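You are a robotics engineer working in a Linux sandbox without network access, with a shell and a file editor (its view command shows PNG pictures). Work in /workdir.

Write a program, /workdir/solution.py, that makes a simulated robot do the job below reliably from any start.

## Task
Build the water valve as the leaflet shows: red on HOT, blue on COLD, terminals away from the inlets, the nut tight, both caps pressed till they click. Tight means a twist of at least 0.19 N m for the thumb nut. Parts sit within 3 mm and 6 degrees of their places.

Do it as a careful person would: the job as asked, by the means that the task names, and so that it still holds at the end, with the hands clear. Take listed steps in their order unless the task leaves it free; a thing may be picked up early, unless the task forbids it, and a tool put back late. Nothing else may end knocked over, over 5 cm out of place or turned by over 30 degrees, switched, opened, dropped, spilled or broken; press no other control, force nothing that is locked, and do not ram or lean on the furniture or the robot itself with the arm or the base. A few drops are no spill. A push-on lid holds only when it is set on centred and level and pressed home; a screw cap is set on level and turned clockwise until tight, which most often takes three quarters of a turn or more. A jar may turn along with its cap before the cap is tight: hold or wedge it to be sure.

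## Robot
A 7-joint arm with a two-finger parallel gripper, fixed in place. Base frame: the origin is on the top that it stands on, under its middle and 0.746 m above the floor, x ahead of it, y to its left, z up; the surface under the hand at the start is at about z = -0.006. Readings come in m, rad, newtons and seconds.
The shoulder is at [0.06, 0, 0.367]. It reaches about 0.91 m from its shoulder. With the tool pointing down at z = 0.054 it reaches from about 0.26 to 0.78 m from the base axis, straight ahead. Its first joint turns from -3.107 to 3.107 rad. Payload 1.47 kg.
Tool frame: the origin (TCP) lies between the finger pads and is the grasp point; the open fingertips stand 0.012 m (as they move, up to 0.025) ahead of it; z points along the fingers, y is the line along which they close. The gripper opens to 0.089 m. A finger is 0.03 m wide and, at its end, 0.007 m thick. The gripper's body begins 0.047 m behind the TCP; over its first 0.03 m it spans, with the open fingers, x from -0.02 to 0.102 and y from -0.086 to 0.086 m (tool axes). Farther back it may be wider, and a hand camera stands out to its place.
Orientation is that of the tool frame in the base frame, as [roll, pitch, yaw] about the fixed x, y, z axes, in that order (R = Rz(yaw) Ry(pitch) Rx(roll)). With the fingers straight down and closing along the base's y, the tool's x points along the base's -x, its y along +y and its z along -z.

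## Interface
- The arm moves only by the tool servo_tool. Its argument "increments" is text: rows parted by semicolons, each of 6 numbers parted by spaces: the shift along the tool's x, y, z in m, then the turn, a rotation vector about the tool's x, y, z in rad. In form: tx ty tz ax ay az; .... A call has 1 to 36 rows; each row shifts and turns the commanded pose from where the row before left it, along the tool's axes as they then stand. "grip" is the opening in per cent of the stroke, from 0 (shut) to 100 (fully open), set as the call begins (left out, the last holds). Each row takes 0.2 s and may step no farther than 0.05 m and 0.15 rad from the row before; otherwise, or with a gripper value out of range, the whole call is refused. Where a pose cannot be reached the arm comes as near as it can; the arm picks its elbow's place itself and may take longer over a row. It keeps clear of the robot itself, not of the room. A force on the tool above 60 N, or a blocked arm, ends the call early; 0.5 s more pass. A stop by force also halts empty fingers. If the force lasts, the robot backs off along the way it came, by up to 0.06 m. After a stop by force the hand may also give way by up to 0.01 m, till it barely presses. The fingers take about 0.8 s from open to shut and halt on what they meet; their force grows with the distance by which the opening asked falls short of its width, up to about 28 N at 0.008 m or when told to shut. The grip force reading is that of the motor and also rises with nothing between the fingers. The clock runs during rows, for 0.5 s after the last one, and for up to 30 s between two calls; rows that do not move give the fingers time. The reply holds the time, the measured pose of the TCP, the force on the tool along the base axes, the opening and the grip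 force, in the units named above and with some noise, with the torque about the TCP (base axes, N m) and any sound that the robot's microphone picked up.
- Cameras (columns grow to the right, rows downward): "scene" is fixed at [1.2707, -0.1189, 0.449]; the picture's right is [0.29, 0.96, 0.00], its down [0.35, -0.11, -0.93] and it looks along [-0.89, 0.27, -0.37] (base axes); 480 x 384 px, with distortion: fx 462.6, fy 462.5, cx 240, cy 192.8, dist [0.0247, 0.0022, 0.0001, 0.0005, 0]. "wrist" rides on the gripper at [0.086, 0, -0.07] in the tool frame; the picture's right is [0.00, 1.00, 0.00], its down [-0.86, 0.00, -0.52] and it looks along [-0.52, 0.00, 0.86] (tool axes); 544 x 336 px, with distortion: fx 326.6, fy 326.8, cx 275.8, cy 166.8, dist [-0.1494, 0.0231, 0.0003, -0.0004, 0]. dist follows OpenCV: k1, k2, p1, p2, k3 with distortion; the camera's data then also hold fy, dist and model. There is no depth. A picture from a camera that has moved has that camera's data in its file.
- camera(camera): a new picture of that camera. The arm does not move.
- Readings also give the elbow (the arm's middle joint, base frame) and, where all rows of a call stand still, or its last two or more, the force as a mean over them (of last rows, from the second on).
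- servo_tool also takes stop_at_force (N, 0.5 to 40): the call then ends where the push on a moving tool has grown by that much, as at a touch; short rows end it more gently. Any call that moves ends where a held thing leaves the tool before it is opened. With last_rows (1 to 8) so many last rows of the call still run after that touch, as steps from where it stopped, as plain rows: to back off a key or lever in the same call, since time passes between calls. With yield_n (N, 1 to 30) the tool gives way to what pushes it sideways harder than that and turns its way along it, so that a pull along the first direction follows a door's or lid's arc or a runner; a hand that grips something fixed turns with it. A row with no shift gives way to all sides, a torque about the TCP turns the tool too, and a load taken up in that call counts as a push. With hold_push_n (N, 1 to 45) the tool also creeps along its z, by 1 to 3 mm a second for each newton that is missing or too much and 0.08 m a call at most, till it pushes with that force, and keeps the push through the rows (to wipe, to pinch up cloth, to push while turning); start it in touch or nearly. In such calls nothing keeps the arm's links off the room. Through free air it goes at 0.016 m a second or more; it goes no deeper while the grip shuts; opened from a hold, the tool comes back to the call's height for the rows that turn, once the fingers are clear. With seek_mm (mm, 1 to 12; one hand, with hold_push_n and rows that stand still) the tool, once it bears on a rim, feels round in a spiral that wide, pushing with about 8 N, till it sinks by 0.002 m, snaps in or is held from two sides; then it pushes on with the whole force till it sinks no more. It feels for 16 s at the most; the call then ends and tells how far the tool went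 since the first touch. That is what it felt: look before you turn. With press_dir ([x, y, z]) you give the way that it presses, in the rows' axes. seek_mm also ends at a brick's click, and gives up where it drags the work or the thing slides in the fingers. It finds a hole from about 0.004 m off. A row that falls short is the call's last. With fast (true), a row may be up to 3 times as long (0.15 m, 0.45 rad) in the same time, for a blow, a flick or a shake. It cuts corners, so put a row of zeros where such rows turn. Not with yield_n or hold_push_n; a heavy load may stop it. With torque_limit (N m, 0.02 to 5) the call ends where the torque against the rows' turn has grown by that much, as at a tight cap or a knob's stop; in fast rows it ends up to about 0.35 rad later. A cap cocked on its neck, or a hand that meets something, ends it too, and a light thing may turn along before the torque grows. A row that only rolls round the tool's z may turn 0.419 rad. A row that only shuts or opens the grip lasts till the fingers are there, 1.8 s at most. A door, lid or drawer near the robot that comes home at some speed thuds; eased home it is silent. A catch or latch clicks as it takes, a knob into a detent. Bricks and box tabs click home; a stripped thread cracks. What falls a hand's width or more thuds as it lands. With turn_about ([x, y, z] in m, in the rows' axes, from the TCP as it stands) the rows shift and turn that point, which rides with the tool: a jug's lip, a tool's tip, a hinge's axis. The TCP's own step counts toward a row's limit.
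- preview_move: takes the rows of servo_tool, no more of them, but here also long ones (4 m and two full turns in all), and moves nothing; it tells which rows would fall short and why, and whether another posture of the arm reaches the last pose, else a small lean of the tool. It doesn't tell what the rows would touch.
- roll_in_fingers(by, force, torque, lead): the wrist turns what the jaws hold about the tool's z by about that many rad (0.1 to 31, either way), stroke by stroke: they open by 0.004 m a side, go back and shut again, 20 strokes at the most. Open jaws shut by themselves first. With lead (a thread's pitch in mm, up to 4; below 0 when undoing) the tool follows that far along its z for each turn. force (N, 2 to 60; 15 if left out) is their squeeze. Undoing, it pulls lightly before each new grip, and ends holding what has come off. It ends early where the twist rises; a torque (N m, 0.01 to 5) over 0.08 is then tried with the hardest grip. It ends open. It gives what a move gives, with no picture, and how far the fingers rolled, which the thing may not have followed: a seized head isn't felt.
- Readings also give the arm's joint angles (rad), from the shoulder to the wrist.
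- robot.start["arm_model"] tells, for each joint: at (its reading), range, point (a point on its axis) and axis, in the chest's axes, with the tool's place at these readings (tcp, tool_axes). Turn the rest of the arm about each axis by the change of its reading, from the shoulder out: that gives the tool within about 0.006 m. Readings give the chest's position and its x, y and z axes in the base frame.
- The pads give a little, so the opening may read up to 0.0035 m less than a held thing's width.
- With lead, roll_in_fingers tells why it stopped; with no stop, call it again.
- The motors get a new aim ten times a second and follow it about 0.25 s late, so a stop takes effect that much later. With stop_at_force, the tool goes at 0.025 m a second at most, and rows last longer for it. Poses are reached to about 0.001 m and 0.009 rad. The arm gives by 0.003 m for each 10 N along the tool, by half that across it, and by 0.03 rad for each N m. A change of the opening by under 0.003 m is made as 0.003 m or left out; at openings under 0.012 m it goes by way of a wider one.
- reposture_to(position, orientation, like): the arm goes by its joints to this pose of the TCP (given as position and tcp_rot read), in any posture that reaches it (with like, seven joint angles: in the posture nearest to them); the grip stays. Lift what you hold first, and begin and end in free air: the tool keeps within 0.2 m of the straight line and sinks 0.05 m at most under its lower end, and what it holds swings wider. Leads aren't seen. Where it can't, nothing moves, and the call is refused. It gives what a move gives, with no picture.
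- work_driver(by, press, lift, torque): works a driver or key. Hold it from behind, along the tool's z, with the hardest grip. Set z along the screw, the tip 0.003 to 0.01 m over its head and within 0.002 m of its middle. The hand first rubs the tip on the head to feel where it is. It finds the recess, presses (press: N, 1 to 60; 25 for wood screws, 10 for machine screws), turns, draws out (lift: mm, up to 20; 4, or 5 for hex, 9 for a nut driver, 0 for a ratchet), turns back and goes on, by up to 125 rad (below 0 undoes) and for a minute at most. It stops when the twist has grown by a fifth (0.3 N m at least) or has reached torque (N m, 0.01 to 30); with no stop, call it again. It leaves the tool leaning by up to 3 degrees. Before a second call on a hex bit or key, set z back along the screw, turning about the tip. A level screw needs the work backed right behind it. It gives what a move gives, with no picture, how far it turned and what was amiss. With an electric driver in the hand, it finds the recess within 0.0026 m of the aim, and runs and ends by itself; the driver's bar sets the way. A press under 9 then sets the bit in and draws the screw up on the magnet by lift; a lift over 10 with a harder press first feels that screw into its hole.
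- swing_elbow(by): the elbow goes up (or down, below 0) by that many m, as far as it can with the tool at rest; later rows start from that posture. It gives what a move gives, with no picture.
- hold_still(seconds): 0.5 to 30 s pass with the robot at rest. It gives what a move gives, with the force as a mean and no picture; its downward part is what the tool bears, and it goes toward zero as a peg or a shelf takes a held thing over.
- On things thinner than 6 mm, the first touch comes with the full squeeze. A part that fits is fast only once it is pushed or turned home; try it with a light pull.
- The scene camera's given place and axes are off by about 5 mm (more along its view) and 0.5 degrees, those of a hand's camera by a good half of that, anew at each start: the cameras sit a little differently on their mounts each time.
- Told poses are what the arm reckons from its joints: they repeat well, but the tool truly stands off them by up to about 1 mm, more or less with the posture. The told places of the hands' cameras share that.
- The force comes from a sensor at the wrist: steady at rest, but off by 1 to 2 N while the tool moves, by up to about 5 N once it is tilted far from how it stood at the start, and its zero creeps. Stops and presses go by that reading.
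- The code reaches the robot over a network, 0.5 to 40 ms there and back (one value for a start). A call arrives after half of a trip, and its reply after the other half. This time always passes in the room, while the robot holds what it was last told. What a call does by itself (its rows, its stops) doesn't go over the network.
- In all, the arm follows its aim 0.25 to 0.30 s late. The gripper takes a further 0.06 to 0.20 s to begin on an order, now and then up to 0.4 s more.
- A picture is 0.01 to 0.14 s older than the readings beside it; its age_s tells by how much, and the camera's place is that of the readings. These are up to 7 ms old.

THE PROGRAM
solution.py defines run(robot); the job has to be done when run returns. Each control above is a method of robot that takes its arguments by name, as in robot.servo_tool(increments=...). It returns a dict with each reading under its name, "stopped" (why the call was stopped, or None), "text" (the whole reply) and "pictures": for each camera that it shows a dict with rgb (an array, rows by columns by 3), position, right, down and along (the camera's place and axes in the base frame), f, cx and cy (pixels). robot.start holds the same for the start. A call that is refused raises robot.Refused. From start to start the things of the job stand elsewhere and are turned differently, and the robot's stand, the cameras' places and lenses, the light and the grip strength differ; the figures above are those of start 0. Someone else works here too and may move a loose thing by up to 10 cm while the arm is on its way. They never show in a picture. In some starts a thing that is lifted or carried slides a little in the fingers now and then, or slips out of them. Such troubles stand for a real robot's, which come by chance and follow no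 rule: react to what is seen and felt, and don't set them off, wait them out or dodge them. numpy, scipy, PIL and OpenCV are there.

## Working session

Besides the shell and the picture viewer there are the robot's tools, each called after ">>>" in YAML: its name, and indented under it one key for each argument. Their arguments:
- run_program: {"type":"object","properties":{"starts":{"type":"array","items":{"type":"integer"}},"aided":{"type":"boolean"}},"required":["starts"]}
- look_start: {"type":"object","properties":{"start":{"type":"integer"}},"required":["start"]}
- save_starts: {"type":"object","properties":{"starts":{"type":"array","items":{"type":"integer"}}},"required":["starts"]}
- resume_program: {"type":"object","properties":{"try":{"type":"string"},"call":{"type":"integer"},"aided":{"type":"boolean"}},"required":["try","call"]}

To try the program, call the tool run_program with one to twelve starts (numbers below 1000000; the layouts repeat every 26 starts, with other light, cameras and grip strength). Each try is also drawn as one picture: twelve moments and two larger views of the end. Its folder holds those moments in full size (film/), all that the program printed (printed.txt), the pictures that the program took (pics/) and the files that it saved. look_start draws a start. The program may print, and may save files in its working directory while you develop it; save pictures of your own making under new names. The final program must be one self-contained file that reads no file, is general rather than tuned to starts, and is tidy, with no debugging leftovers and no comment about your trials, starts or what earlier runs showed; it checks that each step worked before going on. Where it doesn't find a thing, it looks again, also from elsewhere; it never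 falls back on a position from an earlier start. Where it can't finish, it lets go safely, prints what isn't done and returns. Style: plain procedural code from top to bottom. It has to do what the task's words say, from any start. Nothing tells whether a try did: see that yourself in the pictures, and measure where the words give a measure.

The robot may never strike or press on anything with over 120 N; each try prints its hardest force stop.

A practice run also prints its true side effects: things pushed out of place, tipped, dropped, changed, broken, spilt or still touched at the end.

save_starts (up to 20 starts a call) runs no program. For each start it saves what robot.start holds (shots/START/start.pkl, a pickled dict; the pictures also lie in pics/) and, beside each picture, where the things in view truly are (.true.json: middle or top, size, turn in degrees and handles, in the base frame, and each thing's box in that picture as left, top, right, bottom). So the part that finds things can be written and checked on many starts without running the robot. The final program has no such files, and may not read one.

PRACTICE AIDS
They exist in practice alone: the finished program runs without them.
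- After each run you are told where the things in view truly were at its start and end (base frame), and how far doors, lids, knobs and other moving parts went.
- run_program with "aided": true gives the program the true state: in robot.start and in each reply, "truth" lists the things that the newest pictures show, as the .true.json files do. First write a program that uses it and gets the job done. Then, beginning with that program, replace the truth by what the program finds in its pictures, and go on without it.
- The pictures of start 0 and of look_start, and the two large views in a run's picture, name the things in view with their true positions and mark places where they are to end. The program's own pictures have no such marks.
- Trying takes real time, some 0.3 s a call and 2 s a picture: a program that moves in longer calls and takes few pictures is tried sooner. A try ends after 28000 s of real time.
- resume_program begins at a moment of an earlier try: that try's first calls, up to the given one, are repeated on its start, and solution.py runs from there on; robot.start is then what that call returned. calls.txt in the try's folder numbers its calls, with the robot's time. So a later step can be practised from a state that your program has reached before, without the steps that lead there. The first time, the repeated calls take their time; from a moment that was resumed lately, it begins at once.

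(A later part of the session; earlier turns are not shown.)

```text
rp [0.4147 0.2676 0.18  ] 3.79 0.0 err [ 0.3 -0.9 -0.3] [-0.0006  0.     -0.0026] None t 163.9 q [0.625, 0.15, 0.019, 2.328, -0.003, 0.661, -0.002] dq 0.021 real 3.9
held yoke plate carry [ 0.5 -0.4  0.2] 0 [0.415, 0.266, 0.156] [0.415, 0.2667, 0.1797] 0.026 None None
rp [0.337 0.087 0.17 ] 3.61 0.0 err [0.4 1.  0.2] [ 0.0006 -0.003  -0.0038] None t 167.6 q [0.311, -0.297, -0.003, 2.864, -0.003, 0.578, -0.164] dq 0.007 real 3.8
held yoke plate back [ 0.6 -1.2  0.7] 0 [0.337, 0.088, 0.146] [0.3374, 0.088, 0.1702] 0.026 None None
held yoke plate low [-0.5 -1.   0.9] 0 [0.336, 0.087, 0.021] [0.3373, 0.0876, 0.0454] 0.026 None None
rp [0.544 0.354 0.17 ] 3.77 0.0 err [-0.3  0.4 -0.8] [-0.0036 -0.002  -0.0005] None t 176.7 q [0.613, 0.614, 0.026, 1.653, -0.023, 0.876, 0.017] dq 0.026 real 1.4
held inlet screen up [ 0.7 -0.6 -0.6] 0 [0.544, 0.354, 0.145] [0.5436, 0.3542, 0.1703] 0.0184 None None
rp [0.4147 0.2676 0.18  ] 3.79 0.0 err [-0.2 -0.4  0.2] [-0.0016  0.002   0.0054] None t 186.3 q [0.583, 0.15, 0.065, 2.328, -0.017, 0.661, 0.021] dq 0.065 real 1.8
held inlet screen carry [ 0.8 -0.6 -0.7] 0 [0.415, 0.267, 0.155] [0.4145, 0.2672, 0.1802] 0.0184 None None
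rp [0.544 0.354 0.17 ] 3.77 0.0 err [ 0.   0.2 -0.1] [0.0016 0.002  0.0015] None t 188.6 q [0.618, 0.611, 0.016, 1.656, -0.009, 0.873, 0.007] dq 0.016 real 1.7
held inlet screen back [ 0.4 -0.8  0. ] 0 [0.544, 0.354, 0.144] [0.544, 0.3542, 0.1699] 0.0184 None None
held inlet screen low [ 0.4 -0.4 -0.4] 0 [0.545, 0.354, 0.019] [0.5448, 0.3545, 0.0445] 0.0184 None None
rp [0.433 0.433 0.17 ] 4.0 0.0 err [-0.4  0.2  0.2] [-0.0036  0.003  -0.0013] None t 195.3 q [0.843, 0.524, 0.019, 1.803, -0.017, 0.813, 0.012] dq 0.019 real 1.0
held inlet screen up [-0.4 -0.7 -0.7] 0 [0.433, 0.433, 0.145] [0.4327, 0.4327, 0.1696] 0.0184 None None
rp [0.4147 0.2676 0.18  ] 3.79 0.0 err [-0.6 -0.1  0.2] [ 0.0016 -0.002  -0.0046] None t 205.2 q [0.672, 0.152, -0.026, 2.327, 0.01, 0.665, -0.012] dq 0.026 real 1.6
SLID inlet screen carry [-0.3  0.3 -0.1] 1 [0.415, 0.267, 0.155] [0.4141, 0.2675, 0.1802] 0.0184 None None
rp [0.433 0.433 0.17 ] 4.0 0.0 err [ 0.2 -1.2 -0.3] [0.0004 0.     0.0047] None t 208.0 q [0.841, 0.524, 0.019, 1.801, -0.014, 0.819, 0.012] dq 0.019 real 2.0
held inlet screen back [-0.9  0.5 -0.6] 0 [0.434, 0.431, 0.145] [0.4332, 0.4318, 0.1697] 0.0184 None None
held inlet screen low [-1.1  0.1 -0.5] 0 [0.433, 0.432, 0.02] [0.4326, 0.4327, 0.0448] 0.0184 None None

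start 9: the program ran to its end; ended at 193 s after 179 calls; force stops 0; side effects: none; picture: runs/009_start9/film.png
truly, at the start (base frame, m): valve diaphragm middle [0.29, -0.025, 0.008], turned 49.0 degrees; valve plunger middle [0.439, 0.134, 0.016], turned 28.0 degrees; guide tube middle [0.57, -0.117, 0.027], turned 170.0 degrees; red solenoid middle [0.681, -0.335, 0.013], turned 11.0 degrees; inlet screen middle [0.237, 0.201, 0.011], turned 0.0 degrees; valve diaphragm middle [0.224, 0.014, 0.008], turned 122.0 degrees; valve plunger middle [0.253, 0.12, 0.016], turned -150.0 degrees; guide tube middle [0.302, 0.236, 0.027], turned 124.0 degrees; blue solenoid middle [0.556, -0.302, 0.013], turned 130.0 degrees; inlet screen middle [0.479, 0.063, 0.011], turned -40.0 degrees; yoke plate middle [0.67, -0.096, 0.013], turned -40.0 degrees; red dust cap middle [0.311, -0.206, 0.013], turned -140.0 degrees; blue dust cap middle [0.63, -0.193, 0.013], turned -126.0 degrees; thumb nut middle [0.311, -0.098, 0.008], turned 141.0 degrees
truly, at the end (base frame, m): valve diaphragm middle [0.29, -0.025, 0.008], turned 49.0 degrees; valve plunger middle [0.439, 0.134, 0.016], turned 28.0 degrees; guide tube middle [0.571, -0.117, 0.027], turned 170.0 degrees; red solenoid middle [0.681, -0.335, 0.013], turned 11.0 degrees; inlet screen middle [0.237, 0.201, 0.011], turned 0.0 degrees; valve diaphragm middle [0.224, 0.014, 0.008], turned 122.0 degrees; valve plunger middle [0.253, 0.12, 0.016], turned -150.0 degrees; guide tube middle [0.301, 0.235, 0.027], turned 125.0 degrees; blue solenoid middle [0.557, -0.302, 0.013], turned 130.0 degrees; inlet screen middle [0.479, 0.063, 0.011], turned -40.0 degrees; yoke plate middle [0.694, -0.079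, 0.013], turned -39.0 degrees; red dust cap middle [0.311, -0.206, 0.013], turned -140.0 degrees; blue dust cap middle [0.631, -0.193, 0.013], turned -125.0 degrees; thumb nut middle [0.311, -0.098, 0.008], turned 141.0 degrees; plate rest middle [0.679, -0.09, 0.006], turned -42.0 degrees; leaflet middle [0.62, 0.206, 0.132], turned -48.0 degrees
 0.4252 -0.0431  0.18  ] 3.02 0.0 err [0.7 1.1 0.5] [-0.0006 -0.002  -0.0036] None t 141.3 q [-0.01, -0.07, -0.105, 2.597, -0.012, 0.614, 0.009] dq 0.108 real 2.0
SLID inlet screen carry [-0.4  0.2 -0.2] 1 [0.425, -0.042, 0.155] [0.4259, -0.042, 0.1805] 0.0182 None None
rp [0.479 0.063 0.17 ] 3.29 0.0 err [-0.2 -1.1  0. ] [-0.0016  0.004   0.0012] None t 144.7 q [0.122, 0.115, 0.024, 2.412, -0.009, 0.609, 0.007] dq 0.027 real 1.9
SLID inlet screen back [-0.5 -0.1  0.3] 1 [0.478, 0.062, 0.144] [0.4788, 0.0619, 0.17] 0.0182 None None
held inlet screen low [-0.9  0.2 -0.3] 0 [0.478, 0.063, 0.026] [0.4792, 0.0632, 0.0514] 0.0182 None None
rp [ 0.311 -0.206  0.17 ] 2.45 0.0 err [ 0.7 -0.1 -0.3] [-0.0006 -0.004  -0.0032] None t 153.4 q [-0.661, -0.173, -0.026, 2.749, -0.009, 0.569, 0.003] dq 0.026 real 1.5
held red dust cap up [-0.4 -0.7  0.6] 0 [0.31, -0.205, 0.149] [0.3108, -0.2055, 0.1698] 0.0317 None None
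rp [ 0.4252 -0.0431  0.18  ] 3.02 0.0 err [ 0.3  0.2 -0.1] [ 0.0016 -0.003  -0.0026] None t 164.2 q [-0.131, -0.066, 0.014, 2.597, 0.003, 0.614, -0.005] dq 0.014 real 1.9
held red dust cap carry [ 0.  -0.6  0.7] 0 [0.425, -0.043, 0.159] [0.4255, -0.0429, 0.1799] 0.0317 None None
rp [ 0.311 -0.206  0.17 ] 2.45 0.0 err [-0.4  0.  -0.1] [ 0.0016  0.002  -0.0012] None t 166.4 q [-0.661, -0.18, -0.028, 2.756, -0.005, 0.564, 0.002] dq 0.028 real 1.9
held red dust cap back [-0.1 -0.4 -0.3] 0 [0.31, -0.206, 0.15] [0.3106, -0.206, 0.1699] 0.0317 None None
held red dust cap low [ 0.2 -0.8  0.1] 0 [0.311, -0.206, 0.028] [0.3111, -0.2061, 0.0483] 0.0317 None None
rp [ 0.63  -0.193  0.17 ] 2.82 0.0 err [ 0.3  0.1 -0.5] [ 0.0016 -0.003   0.0015] None t 174.2 q [-0.349, 0.621, 0.026, 1.639, -0.017, 0.885, 0.012] dq 0.026 real 1.2
held blue dust cap up [-0.3 -0.2 -0. ] 0 [0.63, -0.193, 0.15] [0.6297, -0.1929, 0.17] 0.0317 None None
rp [ 0.4252 -0.0431  0.18  ] 3.02 0.0 err [-0.4  0.3  0.1] [0.0016 0.002  0.0024] None t 184.6 q [-0.161, -0.072, 0.044, 2.604, 0.009, 0.609, -0.005] dq 0.044 real 2.2
held blue dust cap carry [ 0.6 -0.1  0.1] 0 [0.426, -0.043, 0.16] [0.4248, -0.0428, 0.1801] 0.0317 None None
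rp [ 0.63  -0.193  0.17 ] 2.82 0.0 err [-0.1 -0.5  0.3] [-0.0036  0.     -0.0005] None t 187.3 q [-0.319, 0.616, -0.009, 1.644, 0.002, 0.88, 0.0] dq 0.009 real 2.5
held blue dust cap back [ 0.6 -0.1  0.3] 0 [0.631, -0.194, 0.15] [0.6299, -0.1935, 0.1703] 0.0317 None None
held blue dust cap low [0.8 0.4 0.6] 0 [0.632, -0.194, 0.028] [0.6309, -0.193, 0.0486] 0.0317 None None

start 14: the program ran to its end; ended at 265 s after 238 calls; force stops 1, the hardest at 60 N; side effects: none; picture: runs/009_start14/film.png
truly, at the start (base frame, m): valve diaphragm middle [0.582, 0.362, 0.001], turned 40.0 degrees; valve plunger middle [0.402, 0.107, 0.008], turned 31.0 degrees; guide tube middle [0.392, 0.193, 0.02], turned -72.0 degrees; red solenoid middle [0.51, 0.1, 0.005], turned 5.0 degrees; inlet screen middle [0.238, 0.393, 0.003], turned 30.0 degrees; valve diaphragm middle [0.289, 0.17, 0.001], turned 141.0 degrees; valve plunger middle [0.366, 0.046, 0.008], turned -174.0 degrees; guide tube middle [0.509, 0.356, 0.02], turned 74.0 degrees; blue solenoid middle [0.571, 0.038, 0.005], turned 126.0 degrees; inlet screen middle [0.433, 0.301, 0.003], turned 174.0 degrees; yoke plate middle [0.779, 0.295, 0.006], turned -7.0 degrees; red dust cap middle [0.864, 0.122, 0.005], turned 10.0 degrees; blue dust cap middle [0.64, 0.148, 0.005], turned 101.0 degrees; thumb nut middle [0.821, 0.178, 0.001], turned 166.0 degrees
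truly, at the end (base frame, m): valve diaphragm middle [0.582, 0.363, 0.001], turned 40.0 degrees; valve plunger middle [0.402, 0.108, 0.008], turned 31.0 degrees; guide tube middle [0.392, 0.194, 0.02], turned -72.0 degrees; red solenoid middle [0.51, 0.101, 0.005], turned 5.0 degrees; inlet screen middle [0.238, 0.393, 0.003], turned 38.0 degrees; valve diaphragm middle [0.289, 0.171, 0.001], turned 141.0 degrees; valve plunger middle [0.366, 0.046, 0.008], turned -174.0 degrees; guide tube middle [0.509, 0.356, 0.02], turned 74.0 degrees; blue solenoid middle [0.572, 0.039, 0.005], turned 126.0 degrees; inlet screen middle [0.433, 0.301, 0.003], turned 174.0 degrees; yoke plate middle [0.779, 0.295, 0.006], turned -7.0 degrees; red dust cap middle [0.864, 0.122, 0.005], turned 10.0 degrees; blue dust cap middle [0.64, 0.149, 0.005], turned 102.0 degrees; thumb nut middle [0.821, 0.178, 0.001], turned 166.0 degrees; plate rest middle [0.779, 0.295, -0.002], turned -7.0 degrees; plunger holder middle [0.362, 0.323, -0.001], turned -1.0 degrees
[0.2375, 0.3924, 0.17] 0.0186 None None
rp [0.5283 0.2006 0.18  ] 3.55 0.0 err [-0.5  1.   0.3] [-0.0016 -0.002  -0.0002] None t 210.4 q [0.41, 0.332, -0.003, 2.066, -0.002, 0.744, 0.003] dq 0.005 real 2.4
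SLID inlet screen carry [-0.1 -0.4 -0. ] 2 [0.527, 0.202, 0.156] [0.5278, 0.2016, 0.1803] 0.0182 None None
rp [0.238 0.393 0.17 ] 4.29 0.0 err [-0.9  0.4 -0.2] [0.0036 0.001  0.0015] None t 213.6 q [1.154, 0.14, -0.007, 2.381, 0.009, 0.62, -0.003] dq 0.009 real 1.6
SLID inlet screen back [-0.4 -0.4  0.5] 1 [0.236, 0.393, 0.145] [0.2371, 0.3934, 0.1698] 0.0182 None None
SLID inlet screen low [-0.3 -0.7 -0. ] 1 [0.237, 0.393, 0.019] [0.2383, 0.3932, 0.0433] 0.0182 None None
rp [0.433 0.301 0.17 ] 3.82 0.0 err [-1.4  0.7  0. ] [-0.0016 -0.002  -0.    ] None t 221.6 q [0.684, 0.269, 0.0, 2.197, -0.003, 0.677, 0.005] dq 0.005 real 1.2
SLID inlet screen up [-0.4  1.1  0.2] 2 [0.433, 0.301, 0.146] [0.4331, 0.3007, 0.1707] 0.0182 None None
rp [0.5283 0.2006 0.18  ] 3.55 0.0 err [-0.6  1.2 -0.3] [-0.0004 -0.002   0.0018] None t 233.1 q [0.41, 0.333, -0.002, 2.066, 0.0, 0.744, 0.003] dq 0.005 real 1.9
SLID inlet screen carry [0.4 0.4 0.2] 2 [0.528, 0.203, 0.155] [0.5277, 0.2018, 0.1797] 0.0182 None None
rp [0.433 0.301 0.17 ] 3.82 0.0 err [ 0.7 -0.9 -0.2] [-0.0016 -0.002   0.002 ] None t 236.6 q [0.684, 0.271, -0.007, 2.196, 0.002, 0.677, -0.002] dq 0.007 real 2.0
SLID inlet screen back [-0.4  0.2  0.3] 2 [0.433, 0.301, 0.145] [0.4337, 0.3001, 0.1698] 0.0182 None None
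SLID inlet screen low [-0.4  0.6 -0.1] 2 [0.433, 0.302, 0.02] [0.4335, 0.3014, 0.0444] 0.0182 None None
rp [0.64  0.148 0.17 ] 3.39 0.0 err [-0.8  0.  -0.3] [0.0006 0.003  0.0008] None t 246.3 q [0.244, 0.602, 0.007, 1.67, -0.005, 0.864, 0.003] dq 0.009 real 1.3
held blue dust cap up [-0.1  0.2  0.1] 0 [0.639, 0.149, 0.149] [0.6391, 0.1482, 0.1689] 0.0323 None None
rp [0.5283 0.2006 0.18  ] 3.55 0.0 err [ 0.1 -0.5  0.6] [ 0.0006  0.002  -0.0022] None t 256.9 q [0.408, 0.328, -0.005, 2.07, 0.003, 0.74, -0.005] dq 0.005 real 1.5
held blue dust cap carry [-0.3  0.  -0.2] 0 [0.528, 0.201, 0.161] [0.5284, 0.2001, 0.1806] 0.0323 None None
rp [0.64  0.148 0.17 ] 3.39 0.0 err [ 0.6  0.1 -0.2] [-0.0016 -0.002  -0.0032] None t 259.1 q [0.255, 0.611, -0.005, 1.656, 0.002, 0.876, -0.003] dq 0.005 real 1.7
held blue dust cap back [-0.5 -0.1 -0. ] 0 [0.64, 0.149, 0.15] [0.6406, 0.1481, 0.1698] 0.0323 None None
held blue dust cap low [-0.4 -0.1  0.3] 0 [0.639, 0.149, 0.02] [0.6395, 0.1481, 0.0401] 0.0323 None None

start 17: the program ran to its end; ended at 275 s after 255 calls; force stops 0; side effects: none; picture: runs/009_start17/film.png
truly, at the start (base frame, m): valve diaphragm middle [0.55, 0.006, 0.007], turned 107.0 degrees; valve plunger middle [0.433, 0.009, 0.014], turned 134.0 degrees; guide tube middle [0.408, -0.27, 0.026], turned -110.0 degrees; red solenoid middle [0.519, -0.241, 0.011], turned -143.0 degrees; inlet screen middle [0.606, -0.107, 0.01], turned 73.0 degrees; valve diaphragm middle [0.654, 0.104, 0.007], turned -37.0 degrees; valve plunger middle [0.614, -0.159, 0.014], turned 153.0 degrees; guide tube middle [0.533, 0.106, 0.026], turned -79.0 degrees; blue solenoid middle [0.176, -0.066, 0.011], turned 37.0 degrees; inlet screen middle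 [0.863, -0.171, 0.01], turned 173.0 degrees; yoke plate middle [0.275, -0.202, 0.012], turned -155.0 degrees; red dust cap middle [0.371, -0.117, 0.011], turned -122.0 degrees; blue dust cap middle [0.425, 0.061, 0.011], turned 136.0 degrees; thumb nut middle [0.326, 0.082, 0.007], turned -146.0 degrees; leaflet middle [0.407, -0.417, 0.131], turned 173.0 degrees; plate rest middle [0.275, -0.202, 0.004], turned -155.0 degrees
truly, at the end (base frame, m): valve diaphragm middle [0.535, 0.012, 0.007], turned 105.0 degrees; valve plunger middle [0.434, 0.009, 0.014], turned 134.0 degrees; guide tube middle [0.409, -0.268, 0.026], turned -109.0 degrees; red solenoid middle [0.519, -0.241, 0.011], turned -142.0 degrees; inlet screen middle [0.606, -0.106, 0.01], turned 73.0 degrees; valve diaphragm middle [0.655, 0.104, 0.007], turned -36.0 degrees; valve plunger middle [0.614, -0.159, 0.014], turned 153.0 degrees; guide tube middle [0.535, 0.101, 0.026], turned -79.0 degrees; blue solenoid middle [0.176, -0.066, 0.011], turned 37.0 degrees; inlet screen middle [0.863, -0.171, 0.01], turned 173.0 degrees; yoke plate middle [0.273, -0.198, 0.012], turned -154.0 degrees; red dust cap middle [0.371, -0.117, 0.011], turned -122.0 degrees; blue dust cap middle [0.425, 0.06, 0.011], turned 136.0 degrees; thumb nut middle [0.326, 0.082, 0.007], turned -147.0 degrees; plate rest middle [0.275, -0.202, 0.004], turned -155.0 degrees; plunger holder middle [0.656, -0.22, 0.014], turned 174.0 degrees
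84 None None
rp [ 0.4824 -0.0689  0.18  ] 2.98 0.0 err [0.1 0.4 0. ] [-0.0036  0.     -0.0028] None t 226.3 q [-0.154, 0.105, -0.005, 2.388, -0.005, 0.648, 0.005] dq 0.008 real 1.5
held inlet screen carry [-0.3 -0.7  0.9] 0 [0.482, -0.068, 0.154] [0.4825, -0.0685, 0.18] 0.0184 None None
rp [ 0.606 -0.107  0.17 ] 2.95 0.0 err [ 0.6 -0.2  0.2] [0.0016 0.     0.0025] None t 228.5 q [-0.176, 0.482, -0.019, 1.866, 0.016, 0.792, -0.01] dq 0.019 real 1.5
held inlet screen back [-0.4 -0.2  0.1] 0 [0.606, -0.107, 0.145] [0.6066, -0.1072, 0.1702] 0.0184 None None
held inlet screen low [-0.4 -0.1  0.3] 0 [0.606, -0.107, 0.025] [0.6066, -0.1071, 0.0504] 0.0184 None None
rp [ 0.371 -0.117  0.17 ] 2.78 0.0 err [-0.2  0.1 -0.1] [0.0016 0.005  0.0002] None t 236.1 q [-0.34, -0.155, -0.021, 2.733, -0.003, 0.559, 0.002] dq 0.021 real 1.0
held red dust cap up [-0.1  0.5  0.2] 0 [0.371, -0.117, 0.15] [0.3711, -0.1167, 0.1702] 0.0317 None None
rp [ 0.4824 -0.0689  0.18  ] 2.98 0.0 err [ 0.9  0.4 -0.1] [0.0006 0.     0.0052] None t 246.0 q [-0.213, 0.108, 0.052, 2.382, -0.01, 0.651, 0.014] dq 0.052 real 1.6
held red dust cap carry [-0.3  0.7 -0.1] 0 [0.483, -0.069, 0.16] [0.4833, -0.0685, 0.1799] 0.0317 None None
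rp [ 0.371 -0.117  0.17 ] 2.78 0.0 err [-0.9 -0.3  0. ] [-0.0016  0.002   0.0012] None t 248.0 q [-0.314, -0.155, -0.049, 2.733, -0.017, 0.562, 0.014] dq 0.049 real 1.4
held red dust cap back [-0.3 -0.1 -0. ] 0 [0.37, -0.117, 0.15] [0.3701, -0.1173, 0.17] 0.0317 None None
held red dust cap low [ 0.2 -0.4 -0.4] 0 [0.372, -0.117, 0.027] [0.3715, -0.1174, 0.0466] 0.0317 None None
rp [0.425 0.061 0.17 ] 3.31 0.0 err [-0.4  1.  -0.3] [ 0.0006 -0.002  -0.0034] None t 255.1 q [-0.012, -0.033, 0.182, 2.599, 0.012, 0.579, -0.009] dq 0.182 real 0.8
held blue dust cap up [1.  0.1 0. ] 0 [0.424, 0.061, 0.15] [0.4241, 0.0614, 0.1703] 0.032 None None
rp [ 0.4824 -0.0689  0.18  ] 2.98 0.0 err [ 0.   1.8 -0.2] [ 0.0036 -0.     -0.0028] None t 265.5 q [-0.188, 0.106, 0.03, 2.388, 0.0, 0.648, 0.0] dq 0.03 real 2.2
held blue dust cap carry [ 0.7 -0.2 -0.5] 0 [0.482, -0.067, 0.16] [0.4824, -0.0671, 0.1798] 0.032 None None
rp [0.425 0.061 0.17 ] 3.31 0.0 err [ 0.5 -0.3 -0.3] [ 0.0004 -0.002  -0.0004] None t 268.9 q [-0.023, -0.033, 0.187, 2.597, 0.012, 0.578, -0.009] dq 0.189 real 2.3
held blue dust cap back [ 0.6  0.4 -0.6] 0 [0.425, 0.06, 0.15] [0.4255, 0.0607, 0.1697] 0.032 None None
held blue dust cap low [ 0.3  0.  -0.4] 0 [0.424, 0.06, 0.026] [0.4248, 0.0604, 0.0459] 0.032 None None

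start 20: the program ran to its end; ended at 249 s after 219 calls; force stops 0; side effects: none; picture: runs/009_start20/film.png
truly, at the start (base frame, m): valve diaphragm middle [0.275, 0.079, -0.001], turned 79.0 degrees; valve plunger middle [0.359, 0.017, 0.006], turned -120.0 degrees; guide tube middle [0.507, 0.237, 0.018], turned 92.0 degrees; red solenoid middle [0.538, 0.15, 0.003], turned 103.0 degrees; inlet screen middle [0.152, 0.112, 0.002], turned -31.0 degrees; valve diaphragm middle [0.342, 0.301, -0.001], turned -160.0 degrees; guide tube middle [0.224, 0.16, 0.018], turned 20.0 degrees; blue solenoid middle [0.508, 0.012, 0.003], turned -137.0 degrees; inlet screen middle [0.35, 0.057, 0.002], turned -128.0 degrees; yoke plate middle [0.61, 0.249, 0.004], turned 7.0 degrees; red dust cap middle [0.738, 0.177, 0.003], turned 50.0 degrees; blue dust cap middle [0.408, 0.069, 0.003], turned -41.0 degrees; thumb nut middle [0.663, 0.017, -0.001], turned 86.0 degrees; plunger holder middle [0.232, 0.247, 0.006], turned -5.0 degrees; leaflet middle [0.544, 0.418, 0.123], turned -7.0 degrees
truly, at the end (base frame, m): valve diaphragm middle [0.275, 0.079, -0.001], turned 79.0 degrees; valve plunger middle [0.359, 0.018, 0.006], turned -120.0 degrees; guide tube middle [0.508, 0.237, 0.018], turned 91.0 degrees; red solenoid middle [0.538, 0.15, 0.003], turned 103.0 degrees; inlet screen middle [0.152, 0.112, 0.002], turned -31.0 degrees; valve diaphragm middle [0.341, 0.3, -0.001], turned -161.0 degrees; valve plunger middle [0.16, 0.293, 0.006], turned 82.0 degrees; guide tube middle [0.224, 0.16, 0.018], turned 20.0 degrees; blue solenoid middle [0.509, 0.012, 0.003], turned -136.0 degrees; inlet screen middle [0.35, 0.058, 0.002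], turned -125.0 degrees; yoke plate middle [0.611, 0.249, 0.004], turned 7.0 degrees; red dust cap middle [0.738, 0.177, 0.003], turned 50.0 degrees; blue dust cap middle [0.407, 0.069, 0.003], turned -39.0 degrees; thumb nut middle [0.664, 0.017, -0.001], turned 86.0 degrees; plunger holder middle [0.232, 0.247, 0.006], turned -5.0 degrees; plate rest middle [0.61, 0.249, -0.004], turned 7.0 degrees
.017, 0.144] [0.6624, 0.0172, 0.1692] 0.0248 None None
rp [0.4167 0.1379 0.18  ] 3.51 0.0 err [-0.3 -0.1  0.2] [-0.0016  0.002  -0.0012] None t 199.1 q [0.321, -0.028, 0.049, 2.553, -0.002, 0.614, 0.002] dq 0.049 real 2.5
held thumb nut carry [ 0.4 -0.3  0.2] 0 [0.417, 0.138, 0.155] [0.4164, 0.1378, 0.1802] 0.0248 None None
rp [0.663 0.017 0.17 ] 3.17 0.0 err [-0.4 -0.1 -0.2] [-0.0004  0.003  -0.0028] None t 202.6 q [0.031, 0.62, -0.005, 1.642, 0.005, 0.876, -0.005] dq 0.007 real 2.9
held thumb nut back [ 0.2 -0.4 -0.2] 0 [0.663, 0.017, 0.145] [0.6626, 0.0169, 0.1698] 0.0248 None None
held thumb nut low [-0.1 -0.3  0.2] 0 [0.663, 0.017, 0.014] [0.6629, 0.017, 0.0392] 0.0248 None None
rp [0.35  0.057 0.17 ] 3.34 0.0 err [-0.2  0.1  0.3] [-0.0006 -0.      0.0041] None t 211.6 q [0.183, -0.283, 0.012, 2.852, 0.007, 0.571, 0.0] dq 0.012 real 1.3
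held inlet screen up [-0.2  0.2  0.4] 0 [0.349, 0.056, 0.145] [0.3494, 0.0566, 0.1701] 0.0185 None None
rp [0.4167 0.1379 0.18  ] 3.51 0.0 err [-0.1 -0.2 -0.5] [0.0016 0.001  0.0008] None t 222.1 q [0.26, -0.026, 0.108, 2.552, 0.009, 0.614, -0.007] dq 0.109 real 2.0
held inlet screen carry [-0.7  0.1  0.8] 0 [0.416, 0.137, 0.154] [0.4166, 0.1377, 0.1795] 0.0185 None None
rp [0.35  0.057 0.17 ] 3.34 0.0 err [0.9 1.1 0.2] [ 0.0026 -0.     -0.0009] None t 224.8 q [0.171, -0.278, 0.028, 2.848, 0.016, 0.571, -0.012] dq 0.028 real 1.9
SLID inlet screen back [-0.7 -0.4  2.5] 0 [0.35, 0.058, 0.143] [0.3509, 0.0581, 0.1702] 0.0182 None None
SLID inlet screen low [-0.2  0.2  3.1] 0 [0.35, 0.057, 0.014] [0.3503, 0.0576, 0.0418] 0.0182 None None
rp [0.408 0.069 0.17 ] 3.34 0.0 err [0.3 0.3 0.2] [ 0.0016 -0.002  -0.0003] None t 232.2 q [0.147, -0.079, 0.049, 2.649, 0.01, 0.572, -0.007] dq 0.049 real 0.6
SLID blue dust cap up [ 0.4  0.6 -0.8] 1 [0.407, 0.068, 0.145] [0.4076, 0.0687, 0.1703] 0.032 None None
rp [0.4167 0.1379 0.18  ] 3.51 0.0 err [0.3 0.3 0.4] [-0.0016  0.     -0.0052] None t 242.1 q [0.218, -0.026, 0.154, 2.548, 0.005, 0.62, -0.007] dq 0.154 real 1.5
SLID blue dust cap carry [ 0.1 -0.1 -0.7] 1 [0.416, 0.138, 0.155] [0.417, 0.1382, 0.1804] 0.032 None None
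rp [0.408 0.069 0.17 ] 3.34 0.0 err [-0.1 -0.3 -0.4] [-0.0016 -0.001   0.0037] None t 243.8 q [0.129, -0.08, 0.066, 2.651, 0.005, 0.572, 0.0] dq 0.067 real 1.1
SLID blue dust cap back [ 0.1  0.6 -0.5] 1 [0.407, 0.068, 0.144] [0.4079, 0.0687, 0.1696] 0.032 None None
SLID blue dust cap low [ 0.1 -0.2  0. ] 1 [0.407, 0.069, 0.012] [0.408, 0.069, 0.0381] 0.032 None None
```

```bash
cd /workdir/runs; for d in $(ls -d * | tail -12); do echo $d $(grep -c 'held.* up' $d/printed.txt); grep 'SLID\|GONE\|MOVED\|refused\|Error' $d/printed.txt | cut -c1-260; done
```

```text
009_start1 10
SLID guide tube carry [ 0.1  0.1 -0.2] 1 [0.488, 0.107, 0.146] [0.4882, 0.1067, 0.18] 0.0132 None None
SLID guide tube carry [ 0.2 -0.2  3.5] 0 [0.488, 0.106, 0.142] [0.488, 0.1057, 0.1798] 0.0132 None None
SLID guide tube back [0.  0.5 4. ] 0 [0.58, 0.239, 0.131] [0.5799, 0.2393, 0.1693] 0.0132 None None
SLID guide tube low [-0.   0.4  4.3] 0 [0.581, 0.239, 0.031] [0.5809, 0.2393, 0.0696] 0.0132 None None
SLID red dust cap up [  12.5 -109.8  142.2] 4 [0.759, 0.033, 0.008] [0.7343, -0.075, 0.17] 0.0 stopped in row 4: the held thing left the tool; the commanded pose is now the measured one thud
SLID red dust cap carry [246.5 136.6 153.1] 0 [0.76, 0.032, 0.006] [0.4885, 0.1064, 0.1799] 0.0 None None
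SLID red dust cap back [  14.5 -107.6  144.6] 0 [0.76, 0.032, 0.006] [0.7336, -0.0741, 0.1701] 0.0 None None
009_start14 6
SLID valve plunger up [-0.6  0.4 -0.3] 1 [0.401, 0.107, 0.145] [0.4021, 0.1067, 0.1707] 0.008 None None
SLID valve plunger carry [-0.5  0.6 -0.3] 1 [0.527, 0.201, 0.154] [0.5278, 0.2009, 0.1797] 0.008 None None
SLID valve plunger back [-0.1  0.4  0.3] 1 [0.401, 0.107, 0.144] [0.4015, 0.1064, 0.1703] 0.008 None None
SLID valve plunger low [-0.1 -0.2  0.2] 1 [0.402, 0.108, 0.023] [0.4027, 0.1069, 0.0492] 0.008 None None
SLID guide tube up [-0.4  0.5  0.1] 1 [0.391, 0.193, 0.137] [0.3913, 0.1926, 0.1698] 0.0133 None None
SLID guide tube carry [-0.4  0.4  0.4] 1 [0.528, 0.201, 0.147] [0.5282, 0.2005, 0.1801] 0.0133 None None
SLID guide tube up [-0.1 -0.9  0.3] 1 [0.507, 0.356, 0.136] [0.5083, 0.3553, 0.1695] 0.0133 None None
SLID guide tube carry [-0.6  0.   0.5] 1 [0.527, 0.201, 0.146] [0.5281, 0.201, 0.1797] 0.0133 None None
SLID guide tube back [ 0.2 -0.7 -0.1] 1 [0.508, 0.356, 0.138] [0.5089, 0.3553, 0.1711] 0.0133 None None
SLID guide tube low [-0.2 -0.5 -0.1] 1 [0.508, 0.356, 0.035] [0.5091, 0.3557, 0.0681] 0.0133 None None
SLID inlet screen up [-0.1  0.1 -0.3] 4 [0.237, 0.392, 0.146] [0.2375, 0.3924, 0.17] 0.0186 None None
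SLID inlet screen carry [-0.1 -0.4 -0. ] 2 [0.527, 0.202, 0.156] [0.5278, 0.2016, 0.1803] 0.0182 None None
SLID inlet screen back [-0.4 -0.4  0.5] 1 [0.236, 0.393, 0.145] [0.2371, 0.3934, 0.1698] 0.0182 None None
SLID inlet screen low [-0.3 -0.7 -0. ] 1 [0.237, 0.393, 0.019] [0.2383, 0.3932, 0.0433] 0.0182 None None
SLID inlet screen up [-0.4  1.1  0.2] 2 [0.433, 0.301, 0.146] [0.4331, 0.3007, 0.1707] 0.0182 None None
SLID inlet screen carry [0.4 0.4 0.2] 2 [0.528, 0.203, 0.155] [0.5277, 0.2018, 0.1797] 0.0182 None None
SLID inlet screen back [-0.4  0.2  0.3] 2 [0.433, 0.301, 0.145] [0.4337, 0.3001, 0.1698] 0.0182 None None
SLID inlet screen low [-0.4  0.6 -0.1] 2 [0.433, 0.302, 0.02] [0.4335, 0.3014, 0.0444] 0.0182 None None
009_start17 7
MOVED down valve diaphragm [0.55, 0.006, 0.007] 107.0 [0.535, 0.013, 0.007] 105.0 0 tcp [0.5497, 0.0096, 0.0375] 35.4
SLID valve diaphragm up [ 3.1 -2.8 71.4] 0 [0.535, 0.012, 0.007] [0.5487, 0.0058, 0.1101] 0.0 stopped in row 3: the held thing left the tool; the commanded pose is now the measured one None
SLID valve diaphragm carry [ 55.2 -84.9 140.5] 0 [0.535, 0.012, 0.007] [0.4828, -0.0686, 0.1794] 0.0 None None
SLID valve diaphragm back [  2.   -1.9 130.6] 0 [0.535, 0.012, 0.007] [0.55, 0.0069, 0.1692] 0.0 None None
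SLID valve plunger up [ 0.8 -0.2 -0.3] 1 [0.433, 0.009, 0.145] [0.4322, 0.009, 0.1704] 0.0079 None None
SLID valve plunger carry [ 0.  -0.2 -0.7] 1 [0.482, -0.068, 0.155] [0.4819, -0.068, 0.18] 0.0079 None None
SLID valve plunger back [ 0.6 -0.3 -0. ] 1 [0.433, 0.009, 0.144] [0.4323, 0.0089, 0.1697] 0.0079 None None
SLID valve plunger low [ 0.2 -0.1 -0.3] 1 [0.433, 0.009, 0.03] [0.4327, 0.0091, 0.0554] 0.0079 None None
SLID valve plunger up [ 0.  -0.3 -0. ] 1 [0.614, -0.159, 0.144] [0.6138, -0.1594, 0.1698] 0.0079 None None
SLID valve plunger carry [-0.1 -0.3 -0.2] 1 [0.482, -0.068, 0.155] [0.482, -0.0684, 0.1806] 0.0079 None None
SLID valve plunger back [ 0.2 -0.  -0.7] 1 [0.615, -0.159, 0.145] [0.6146, -0.1591, 0.1701] 0.0079 None None
SLID valve plunger low [-0.2  0.4 -0. ] 1 [0.614, -0.159, 0.029] [0.6141, -0.1588, 0.0548] 0.0079 None None
SLID guide tube up [-0.6 -0.   0.2] 1 [0.407, -0.269, 0.136] [0.4072, -0.2696, 0.1694] 0.0131 None None
SLID guide tube back [-1.1 -0.1 -0.5] 1 [0.407, -0.27, 0.137] [0.4076, -0.271, 0.1697] 0.0131 None None
SLID red solenoid up [-0.5  0.1  0.3] 1 [0.518, -0.241, 0.137] [0.5142, -0.2352, 0.1701] 0.0317 None None
SLID red solenoid carry [ 0.1 -0.3  0.2] 1 [0.488, -0.073, 0.147] [0.482, -0.0688, 0.18] 0.0317 None None
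SLID red solenoid back [-0.5 -0.6  1. ] 1 [0.519, -0.239, 0.136] [0.515, -0.2338, 0.1698] 0.0317 None None
SLID red solenoid low [-0.3 -0.2  0.7] 1 [0.518, -0.241, 0.027] [0.5139, -0.2354, 0.0605] 0.0317 None None
009_start2 10
SLID valve diaphragm carry [-0.6 -0.4  0.1] 1 [0.512, 0.17, 0.154] [0.5128, 0.1705, 0.18] 0.0129 None None
SLID guide tube carry [ 0.1  1.1 -0. ] 1 [0.512, 0.17, 0.146] [0.5114, 0.1707, 0.1799] 0.0133 None None
SLID guide tube low [-0.   1.   0.2] 1 [0.33, 0.198, 0.033] [0.3293, 0.1986, 0.0671] 0.0133 None None
SLID blue solenoid up [-0.4 -0.8 -0.7] 1 [0.456, 0.087, 0.137] [0.4516, 0.0813, 0.1701] 0.0314 None None
SLID blue solenoid carry [-0.7 -0.6 -0.2] 1 [0.516, 0.177, 0.146] [0.5127, 0.171, 0.1796] 0.0314 None None
SLID blue solenoid back [-0.6 -0.2 -0.3] 1 [0.456, 0.086, 0.136] [0.4516, 0.0808, 0.1695] 0.0314 None None
SLID blue solenoid low [-1.1 -0.1 -0.7] 1 [0.456, 0.086, 0.02] [0.4521, 0.081, 0.0531] 0.0314 None None
SLID inlet screen up [ 0.2 -0.3  0.9] 1 [0.505, 0.151, 0.141] [0.5069, 0.1522, 0.1705] 0.0181 None None
SLID inlet screen carry [ 0.1 -0.2  0.9] 1 [0.511, 0.169, 0.151] [0.5129, 0.1704, 0.1805] 0.0181 None None
SLID inlet screen back [ 0.4 -0.3  1.4] 1 [0.505, 0.151, 0.14] [0.5066, 0.1521, 0.17] 0.0181 None None
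SLID inlet screen low [ 0.4 -0.4  1. ] 1 [0.506, 0.151, 0.013] [0.5076, 0.1521, 0.0426] 0.0181 None None
SLID blue dust cap carry [0.2 0.2 0.3] 1 [0.511, 0.17, 0.155] [0.5122, 0.1709, 0.1804] 0.0314 None None
SLID blue dust cap back [0.6 0.5 0.2] 1 [0.562, 0.145, 0.144] [0.563, 0.1459, 0.1693] 0.0314 None None
SLID blue dust cap low [0.  0.3 0.1] 1 [0.562, 0.145, 0.014] [0.5635, 0.1459, 0.0392] 0.0314 None None
009_start20 8
SLID valve plunger carry [ 0.7  0.7 -0.5] 1 [0.417, 0.136, 0.155] [0.4161, 0.1362, 0.1803] 0.0079 None None
SLID valve plunger up [-0.6  0.  -0.1] 1 [0.16, 0.292, 0.144] [0.1601, 0.2923, 0.1701] 0.0079 None None
SLID inlet screen back [-0.7 -0.4  2.5] 0 [0.35, 0.058, 0.143] [0.3509, 0.0581, 0.1702] 0.0182 None None
SLID inlet screen low [-0.2  0.2  3.1] 0 [0.35, 0.057, 0.014] [0.3503, 0.0576, 0.0418] 0.0182 None None
SLID blue dust cap up [ 0.4  0.6 -0.8] 1 [0.407, 0.068, 0.145] [0.4076, 0.0687, 0.1703] 0.032 None None
SLID blue dust cap carry [ 0.1 -0.1 -0.7] 1 [0.416, 0.138, 0.155] [0.417, 0.1382, 0.1804] 0.032 None None
SLID blue dust cap back [ 0.1  0.6 -0.5] 1 [0.407, 0.068, 0.144] [0.4079, 0.0687, 0.1696] 0.032 None None
SLID blue dust cap low [ 0.1 -0.2  0. ] 1 [0.407, 0.069, 0.012] [0.408, 0.069, 0.0381] 0.032 None None
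009_start3 7
SLID valve diaphragm up [-0.4  0.6 -0. ] 1 [0.522, 0.183, 0.144] [0.5221, 0.1834, 0.1701] 0.0128 None None
SLID valve diaphragm carry [ 0.2  0.9 -0. ] 1 [0.407, 0.069, 0.154] [0.4065, 0.0695, 0.1801] 0.0128 None None
SLID valve diaphragm low [-0.   0.4 -0.5] 1 [0.523, 0.184, 0.015] [0.5229, 0.1841, 0.0406] 0.0128 None None
SLID guide tube up [-0.5 -0.1 -0.8] 1 [0.333, 0.129, 0.137] [0.3334, 0.1291, 0.17] 0.0132 None None
SLID guide tube carry [-0.4 -0.3  0.1] 1 [0.406, 0.068, 0.146] [0.4064, 0.0678, 0.1799] 0.0132 None None
SLID inlet screen up [-0.1 -0.4 -0.3] 1 [0.654, 0.214, 0.145] [0.6541, 0.2142, 0.1705] 0.0184 None None
SLID inlet screen carry [0.3 0.1 0.2] 1 [0.406, 0.068, 0.155] [0.4057, 0.0685, 0.181] 0.0184 None None
SLID inlet screen back [0.2 0.2 0.4] 1 [0.654, 0.214, 0.144] [0.6536, 0.2147, 0.1702] 0.0184 None None
SLID inlet screen low [ 0.5 -0.3  0. ] 1 [0.654, 0.214, 0.018] [0.6535, 0.2142, 0.0438] 0.0184 None None
009_start4 6
SLID valve plunger up [-0.4 -0.6 -0.3] 1 [0.627, 0.088, 0.144] [0.6273, 0.0875, 0.1693] 0.0079 None None
SLID valve plunger carry [-0.1 -0.4 -0.5] 1 [0.559, 0.106, 0.155] [0.559, 0.1056, 0.1801] 0.0079 None None
SLID valve plunger back [ 0.1 -0.3 -1. ] 1 [0.628, 0.088, 0.145] [0.6277, 0.0877, 0.1696] 0.0079 None None
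SLID valve plunger low [-0.7 -0.7 -0.9] 1 [0.628, 0.089, 0.024] [0.6286, 0.0884, 0.0487] 0.0079 None None
MOVED lower inlet screen [0.337, 0.091, 0.004] 136.0 [0.234, 0.09, 0.004] -172.0 0 tcp [0.3371, 0.0909, 0.0683] 168.0
SLID inlet screen up [  0.6   0.5 141. ] 0 [0.234, 0.09, 0.004] [0.3363, 0.0908, 0.1699] 0.0 None None
SLID inlet screen carry [ 30.9 -82.3 151. ] 0 [0.47, 0.202, 0.004] [0.5597, 0.1049, 0.1799] 0.0 None None
SLID inlet screen back [ -0.7   0.3 140.9] 0 [0.234, 0.09, 0.004] [0.3368, 0.0909, 0.1703] 0.0 None None
SLID inlet screen up [  4.8  -1.6 130. ] 0 [0.47, 0.202, 0.004] [0.4688, 0.201, 0.1694] 0.0061 None None
SLID inlet screen carry [ -64.  -110.9  140.3] 0 [0.47, 0.202, 0.004] [0.5589, 0.1064, 0.1797] 0.0061 None None
SLID inlet screen back [  2.1   0.6 130.9] 0 [0.47, 0.202, 0.004] [0.4702, 0.202, 0.1703] 0.0061 None None
SLID inlet screen low [2.5 1.1 3.9] 0 [0.47, 0.202, 0.004] [0.4701, 0.202, 0.0433] 0.0058 None None
009_start5 10
SLID valve diaphragm up [-0.1  0.1  0.9] 1 [0.618, 0.003, 0.144] [0.6178, 0.0023, 0.1699] 0.0129 None None
SLID valve diaphragm carry [0.1 0.6 0.1] 1 [0.532, -0.09, 0.155] [0.5315, -0.0903, 0.1801] 0.0129 None None
SLID valve diaphragm back [-0.5  0.7  0. ] 1 [0.618, 0.001, 0.145] [0.6181, 0.001, 0.17] 0.0129 None None
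SLID valve diaphragm low [0.7 0.1 0.3] 1 [0.619, 0.002, 0.023] [0.6179, 0.0014, 0.0483] 0.0129 None None
SLID yoke plate up [  1.   -3.9 133.2] 0 [0.325, -0.191, 0.012] [0.3234, -0.1961, 0.1698] 0.0 stopped in row 4: the held thing left the tool; the commanded pose is now the measured one None
SLID yoke plate carry [-184.1  136.5  143.2] 0 [0.325, -0.191, 0.012] [0.5307, -0.0917, 0.1797] 0.0 None None
SLID yoke plate back [  1.3  -4.  133.4] 0 [0.325, -0.191, 0.012] [0.3236, -0.1961, 0.17] 0.0 None None
009_start6 6
SLID valve plunger up [0.4 0.3 0.5] 1 [0.333, 0.194, 0.145] [0.3323, 0.1937, 0.1704] 0.008 None None
SLID blue solenoid up [ 27.6 -46.2 122.2] 90 [0.534, -0.421, 0.01] [0.4832, -0.4269, 0.1666] 0.0 stopped in row 4: the held thing left the tool; the commanded pose is now the measured one None
SLID blue solenoid carry [181.7 254.8 135.1] 90 [0.534, -0.421, 0.01] [0.4344, -0.1169, 0.1798] 0.0 None None
SLID blue solenoid back [ 27.8 -45.1 125.5] 90 [0.534, -0.421, 0.01] [0.4842, -0.4263, 0.17] 0.0 None None
SLID yoke plate up [-10.9 -20.1 134.6] 2 [0.632, -0.206, 0.011] [0.6163, -0.2223, 0.1692] 0.0 stopped in row 4: the held thing left the tool; the commanded pose is now the measured one thud
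SLID yoke plate carry [223.8   6.9 159.4] 0 [0.646, -0.192, -0.002] [0.4344, -0.117, 0.1805] 0.0 None None
SLID yoke plate back [-21.3 -37.6 148.1] 0 [0.646, -0.192, -0.002] [0.6166, -0.223, 0.1698] 0.0 None None
MOVED above red dust cap [0.68, -0.194, 0.009] 139.0 [0.688, -0.189, 0.009] 133.0 0 tcp [0.4734, -0.2696, 0.1704] 179.1
SLID thumb nut up [-0.7  0.7 -0.2] 1 [0.473, -0.269, 0.146] [0.474, -0.2691, 0.1704] 0.0249 None None
SLID thumb nut carry [ 0.1 -0.2 -0.1] 1 [0.435, -0.118, 0.155] [0.435, -0.1184, 0.1795] 0.0249 None None
SLID thumb nut back [-0.1  0.   0.4] 1 [0.474, -0.269, 0.145] [0.4742, -0.2694, 0.17] 0.0249 None None
SLID thumb nut low [-0.7  0.3 -0.3] 1 [0.474, -0.269, 0.021] [0.4748, -0.2694, 0.0453] 0.0243 None None
SLID inlet screen up [ 0.7 -0.2 -0.4] 1 [0.478, -0.038, 0.146] [0.4774, -0.0381, 0.1704] 0.0184 None None
SLID inlet screen carry [ 0.3 -0.2 -0. ] 1 [0.435, -0.118, 0.155] [0.4347, -0.1181, 0.1798] 0.0184 None None
SLID inlet screen back [ 0.2  0.1 -0.2] 1 [0.478, -0.038, 0.145] [0.4779, -0.0378, 0.1696] 0.0184 None None
SLID inlet screen low [-0.1  0.2  0.4] 1 [0.477, -0.038, 0.022] [0.4772, -0.0378, 0.0472] 0.0184 None None
009_start7 7
SLID valve diaphragm up [0.1 0.8 0.2] 1 [0.362, 0.077, 0.145] [0.3618, 0.0772, 0.17] 0.0129 None None
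SLID valve diaphragm carry [0.6 0.2 0. ] 1 [0.459, 0.154, 0.155] [0.4583, 0.1534, 0.1798] 0.0129 None None
SLID valve diaphragm back [0.8 0.9 0.3] 1 [0.363, 0.077, 0.145] [0.3619, 0.0772, 0.1701] 0.0129 None None
SLID valve diaphragm low [-0.3  0.   0.4] 1 [0.362, 0.078, 0.019] [0.3622, 0.0776, 0.0442] 0.0129 None None
SLID valve plunger up [-0.1  0.5  0.3] 1 [0.585, 0.209, 0.144] [0.5848, 0.2091, 0.1706] 0.0081 None None
SLID valve plunger carry [ 0.5 -0.2 -0.6] 1 [0.458, 0.152, 0.154] [0.4575, 0.1513, 0.1797] 0.0081 None None
SLID valve plunger back [ 0.1  0.7 -0.1] 1 [0.585, 0.21, 0.144] [0.5846, 0.2102, 0.1702] 0.0081 None None
SLID valve plunger low [-0.4 -0.3 -0.2] 1 [0.585, 0.21, 0.026] [0.5853, 0.2095, 0.0521] 0.0081 None None
SLID red solenoid back [ 0.3 -0.3  0.6] 1 [0.466, 0.058, 0.135] [0.4639, 0.0504, 0.1695] 0.0316 None None
SLID yoke plate up [ 1.8 -0.8 67.6] 0 [0.692, 0.178, 0.008] [0.6901, 0.1846, 0.1014] 0.0 stopped in row 3: the held thing left the tool; the commanded pose is now the measured one None
SLID yoke plate carry [226.6  52.9 147.3] 0 [0.692, 0.178, 0.008] [0.4575, 0.1522, 0.1805] 0.0 None None
SLID yoke plate back [  0.4  -0.9 135.9] 0 [0.692, 0.178, 0.008] [0.691, 0.1848, 0.1697] 0.0 None None
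009_start8 8
SLID guide tube up [ 0.3 -0.2  0.2] 1 [0.321, 0.219, 0.137] [0.3203, 0.2193, 0.1698] 0.0132 None None
SLID guide tube carry [ 0.1 -1.   0.7] 1 [0.416, 0.268, 0.147] [0.4159, 0.2678, 0.1803] 0.0132 None None
SLID guide tube back [ 0.1 -0.3  0.7] 1 [0.321, 0.22, 0.137] [0.3203, 0.2203, 0.1703] 0.0132 None None
SLID guide tube low [-0.2 -0.9  0. ] 1 [0.321, 0.22, 0.036] [0.321, 0.22, 0.0686] 0.0132 None None
SLID blue solenoid carry [ 0.5  0.4 -0.1] 1 [0.418, 0.275, 0.146] [0.4139, 0.2683, 0.18] 0.0316 None None
SLID blue solenoid back [ 0.4  0.4 -0.2] 1 [0.334, 0.355, 0.136] [0.3317, 0.3476, 0.1699] 0.0316 None None
SLID blue solenoid low [0.  0.8 0.6] 1 [0.333, 0.355, 0.021] [0.3306, 0.3482, 0.0557] 0.0316 None None
SLID inlet screen carry [-0.3  0.3 -0.1] 1 [0.415, 0.267, 0.155] [0.4141, 0.2675, 0.1802] 0.0184 None None
009_start9 6
SLID guide tube up [-0.9  0.2  3.9] 1 [0.301, 0.235, 0.132] [0.3015, 0.2358, 0.1702] 0.0131 None None
SLID guide tube carry [-1.  -0.1  4.1] 1 [0.424, -0.042, 0.142] [0.4251, -0.0423, 0.1804] 0.0131 None None
SLID guide tube back [-0.7 -0.4  4.5] 0 [0.301, 0.236, 0.131] [0.3018, 0.2363, 0.1698] 0.0131 None None
SLID guide tube low [-1.3  0.3  3.7] 1 [0.301, 0.235, 0.038] [0.3017, 0.2362, 0.076] 0.0131 None None
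SLID yoke plate up [ -0.8   0.9 133. ] 0 [0.694, -0.079, 0.013] [0.6705, -0.096, 0.1704] 0.0 None None
SLID yoke plate carry [264.5  32.4 141.1] 0 [0.694, -0.079, 0.013] [0.4249, -0.0432, 0.1797] 0.0 None None
SLID yoke plate back [ -0.4  -0.5 131.8] 0 [0.694, -0.079, 0.013] [0.6698, -0.0966, 0.1693] 0.0 None None
SLID inlet screen carry [-0.4  0.2 -0.2] 1 [0.425, -0.042, 0.155] [0.4259, -0.042, 0.1805] 0.0182 None None
SLID inlet screen back [-0.5 -0.1  0.3] 1 [0.478, 0.062, 0.144] [0.4788, 0.0619, 0.17] 0.0182 None None
```

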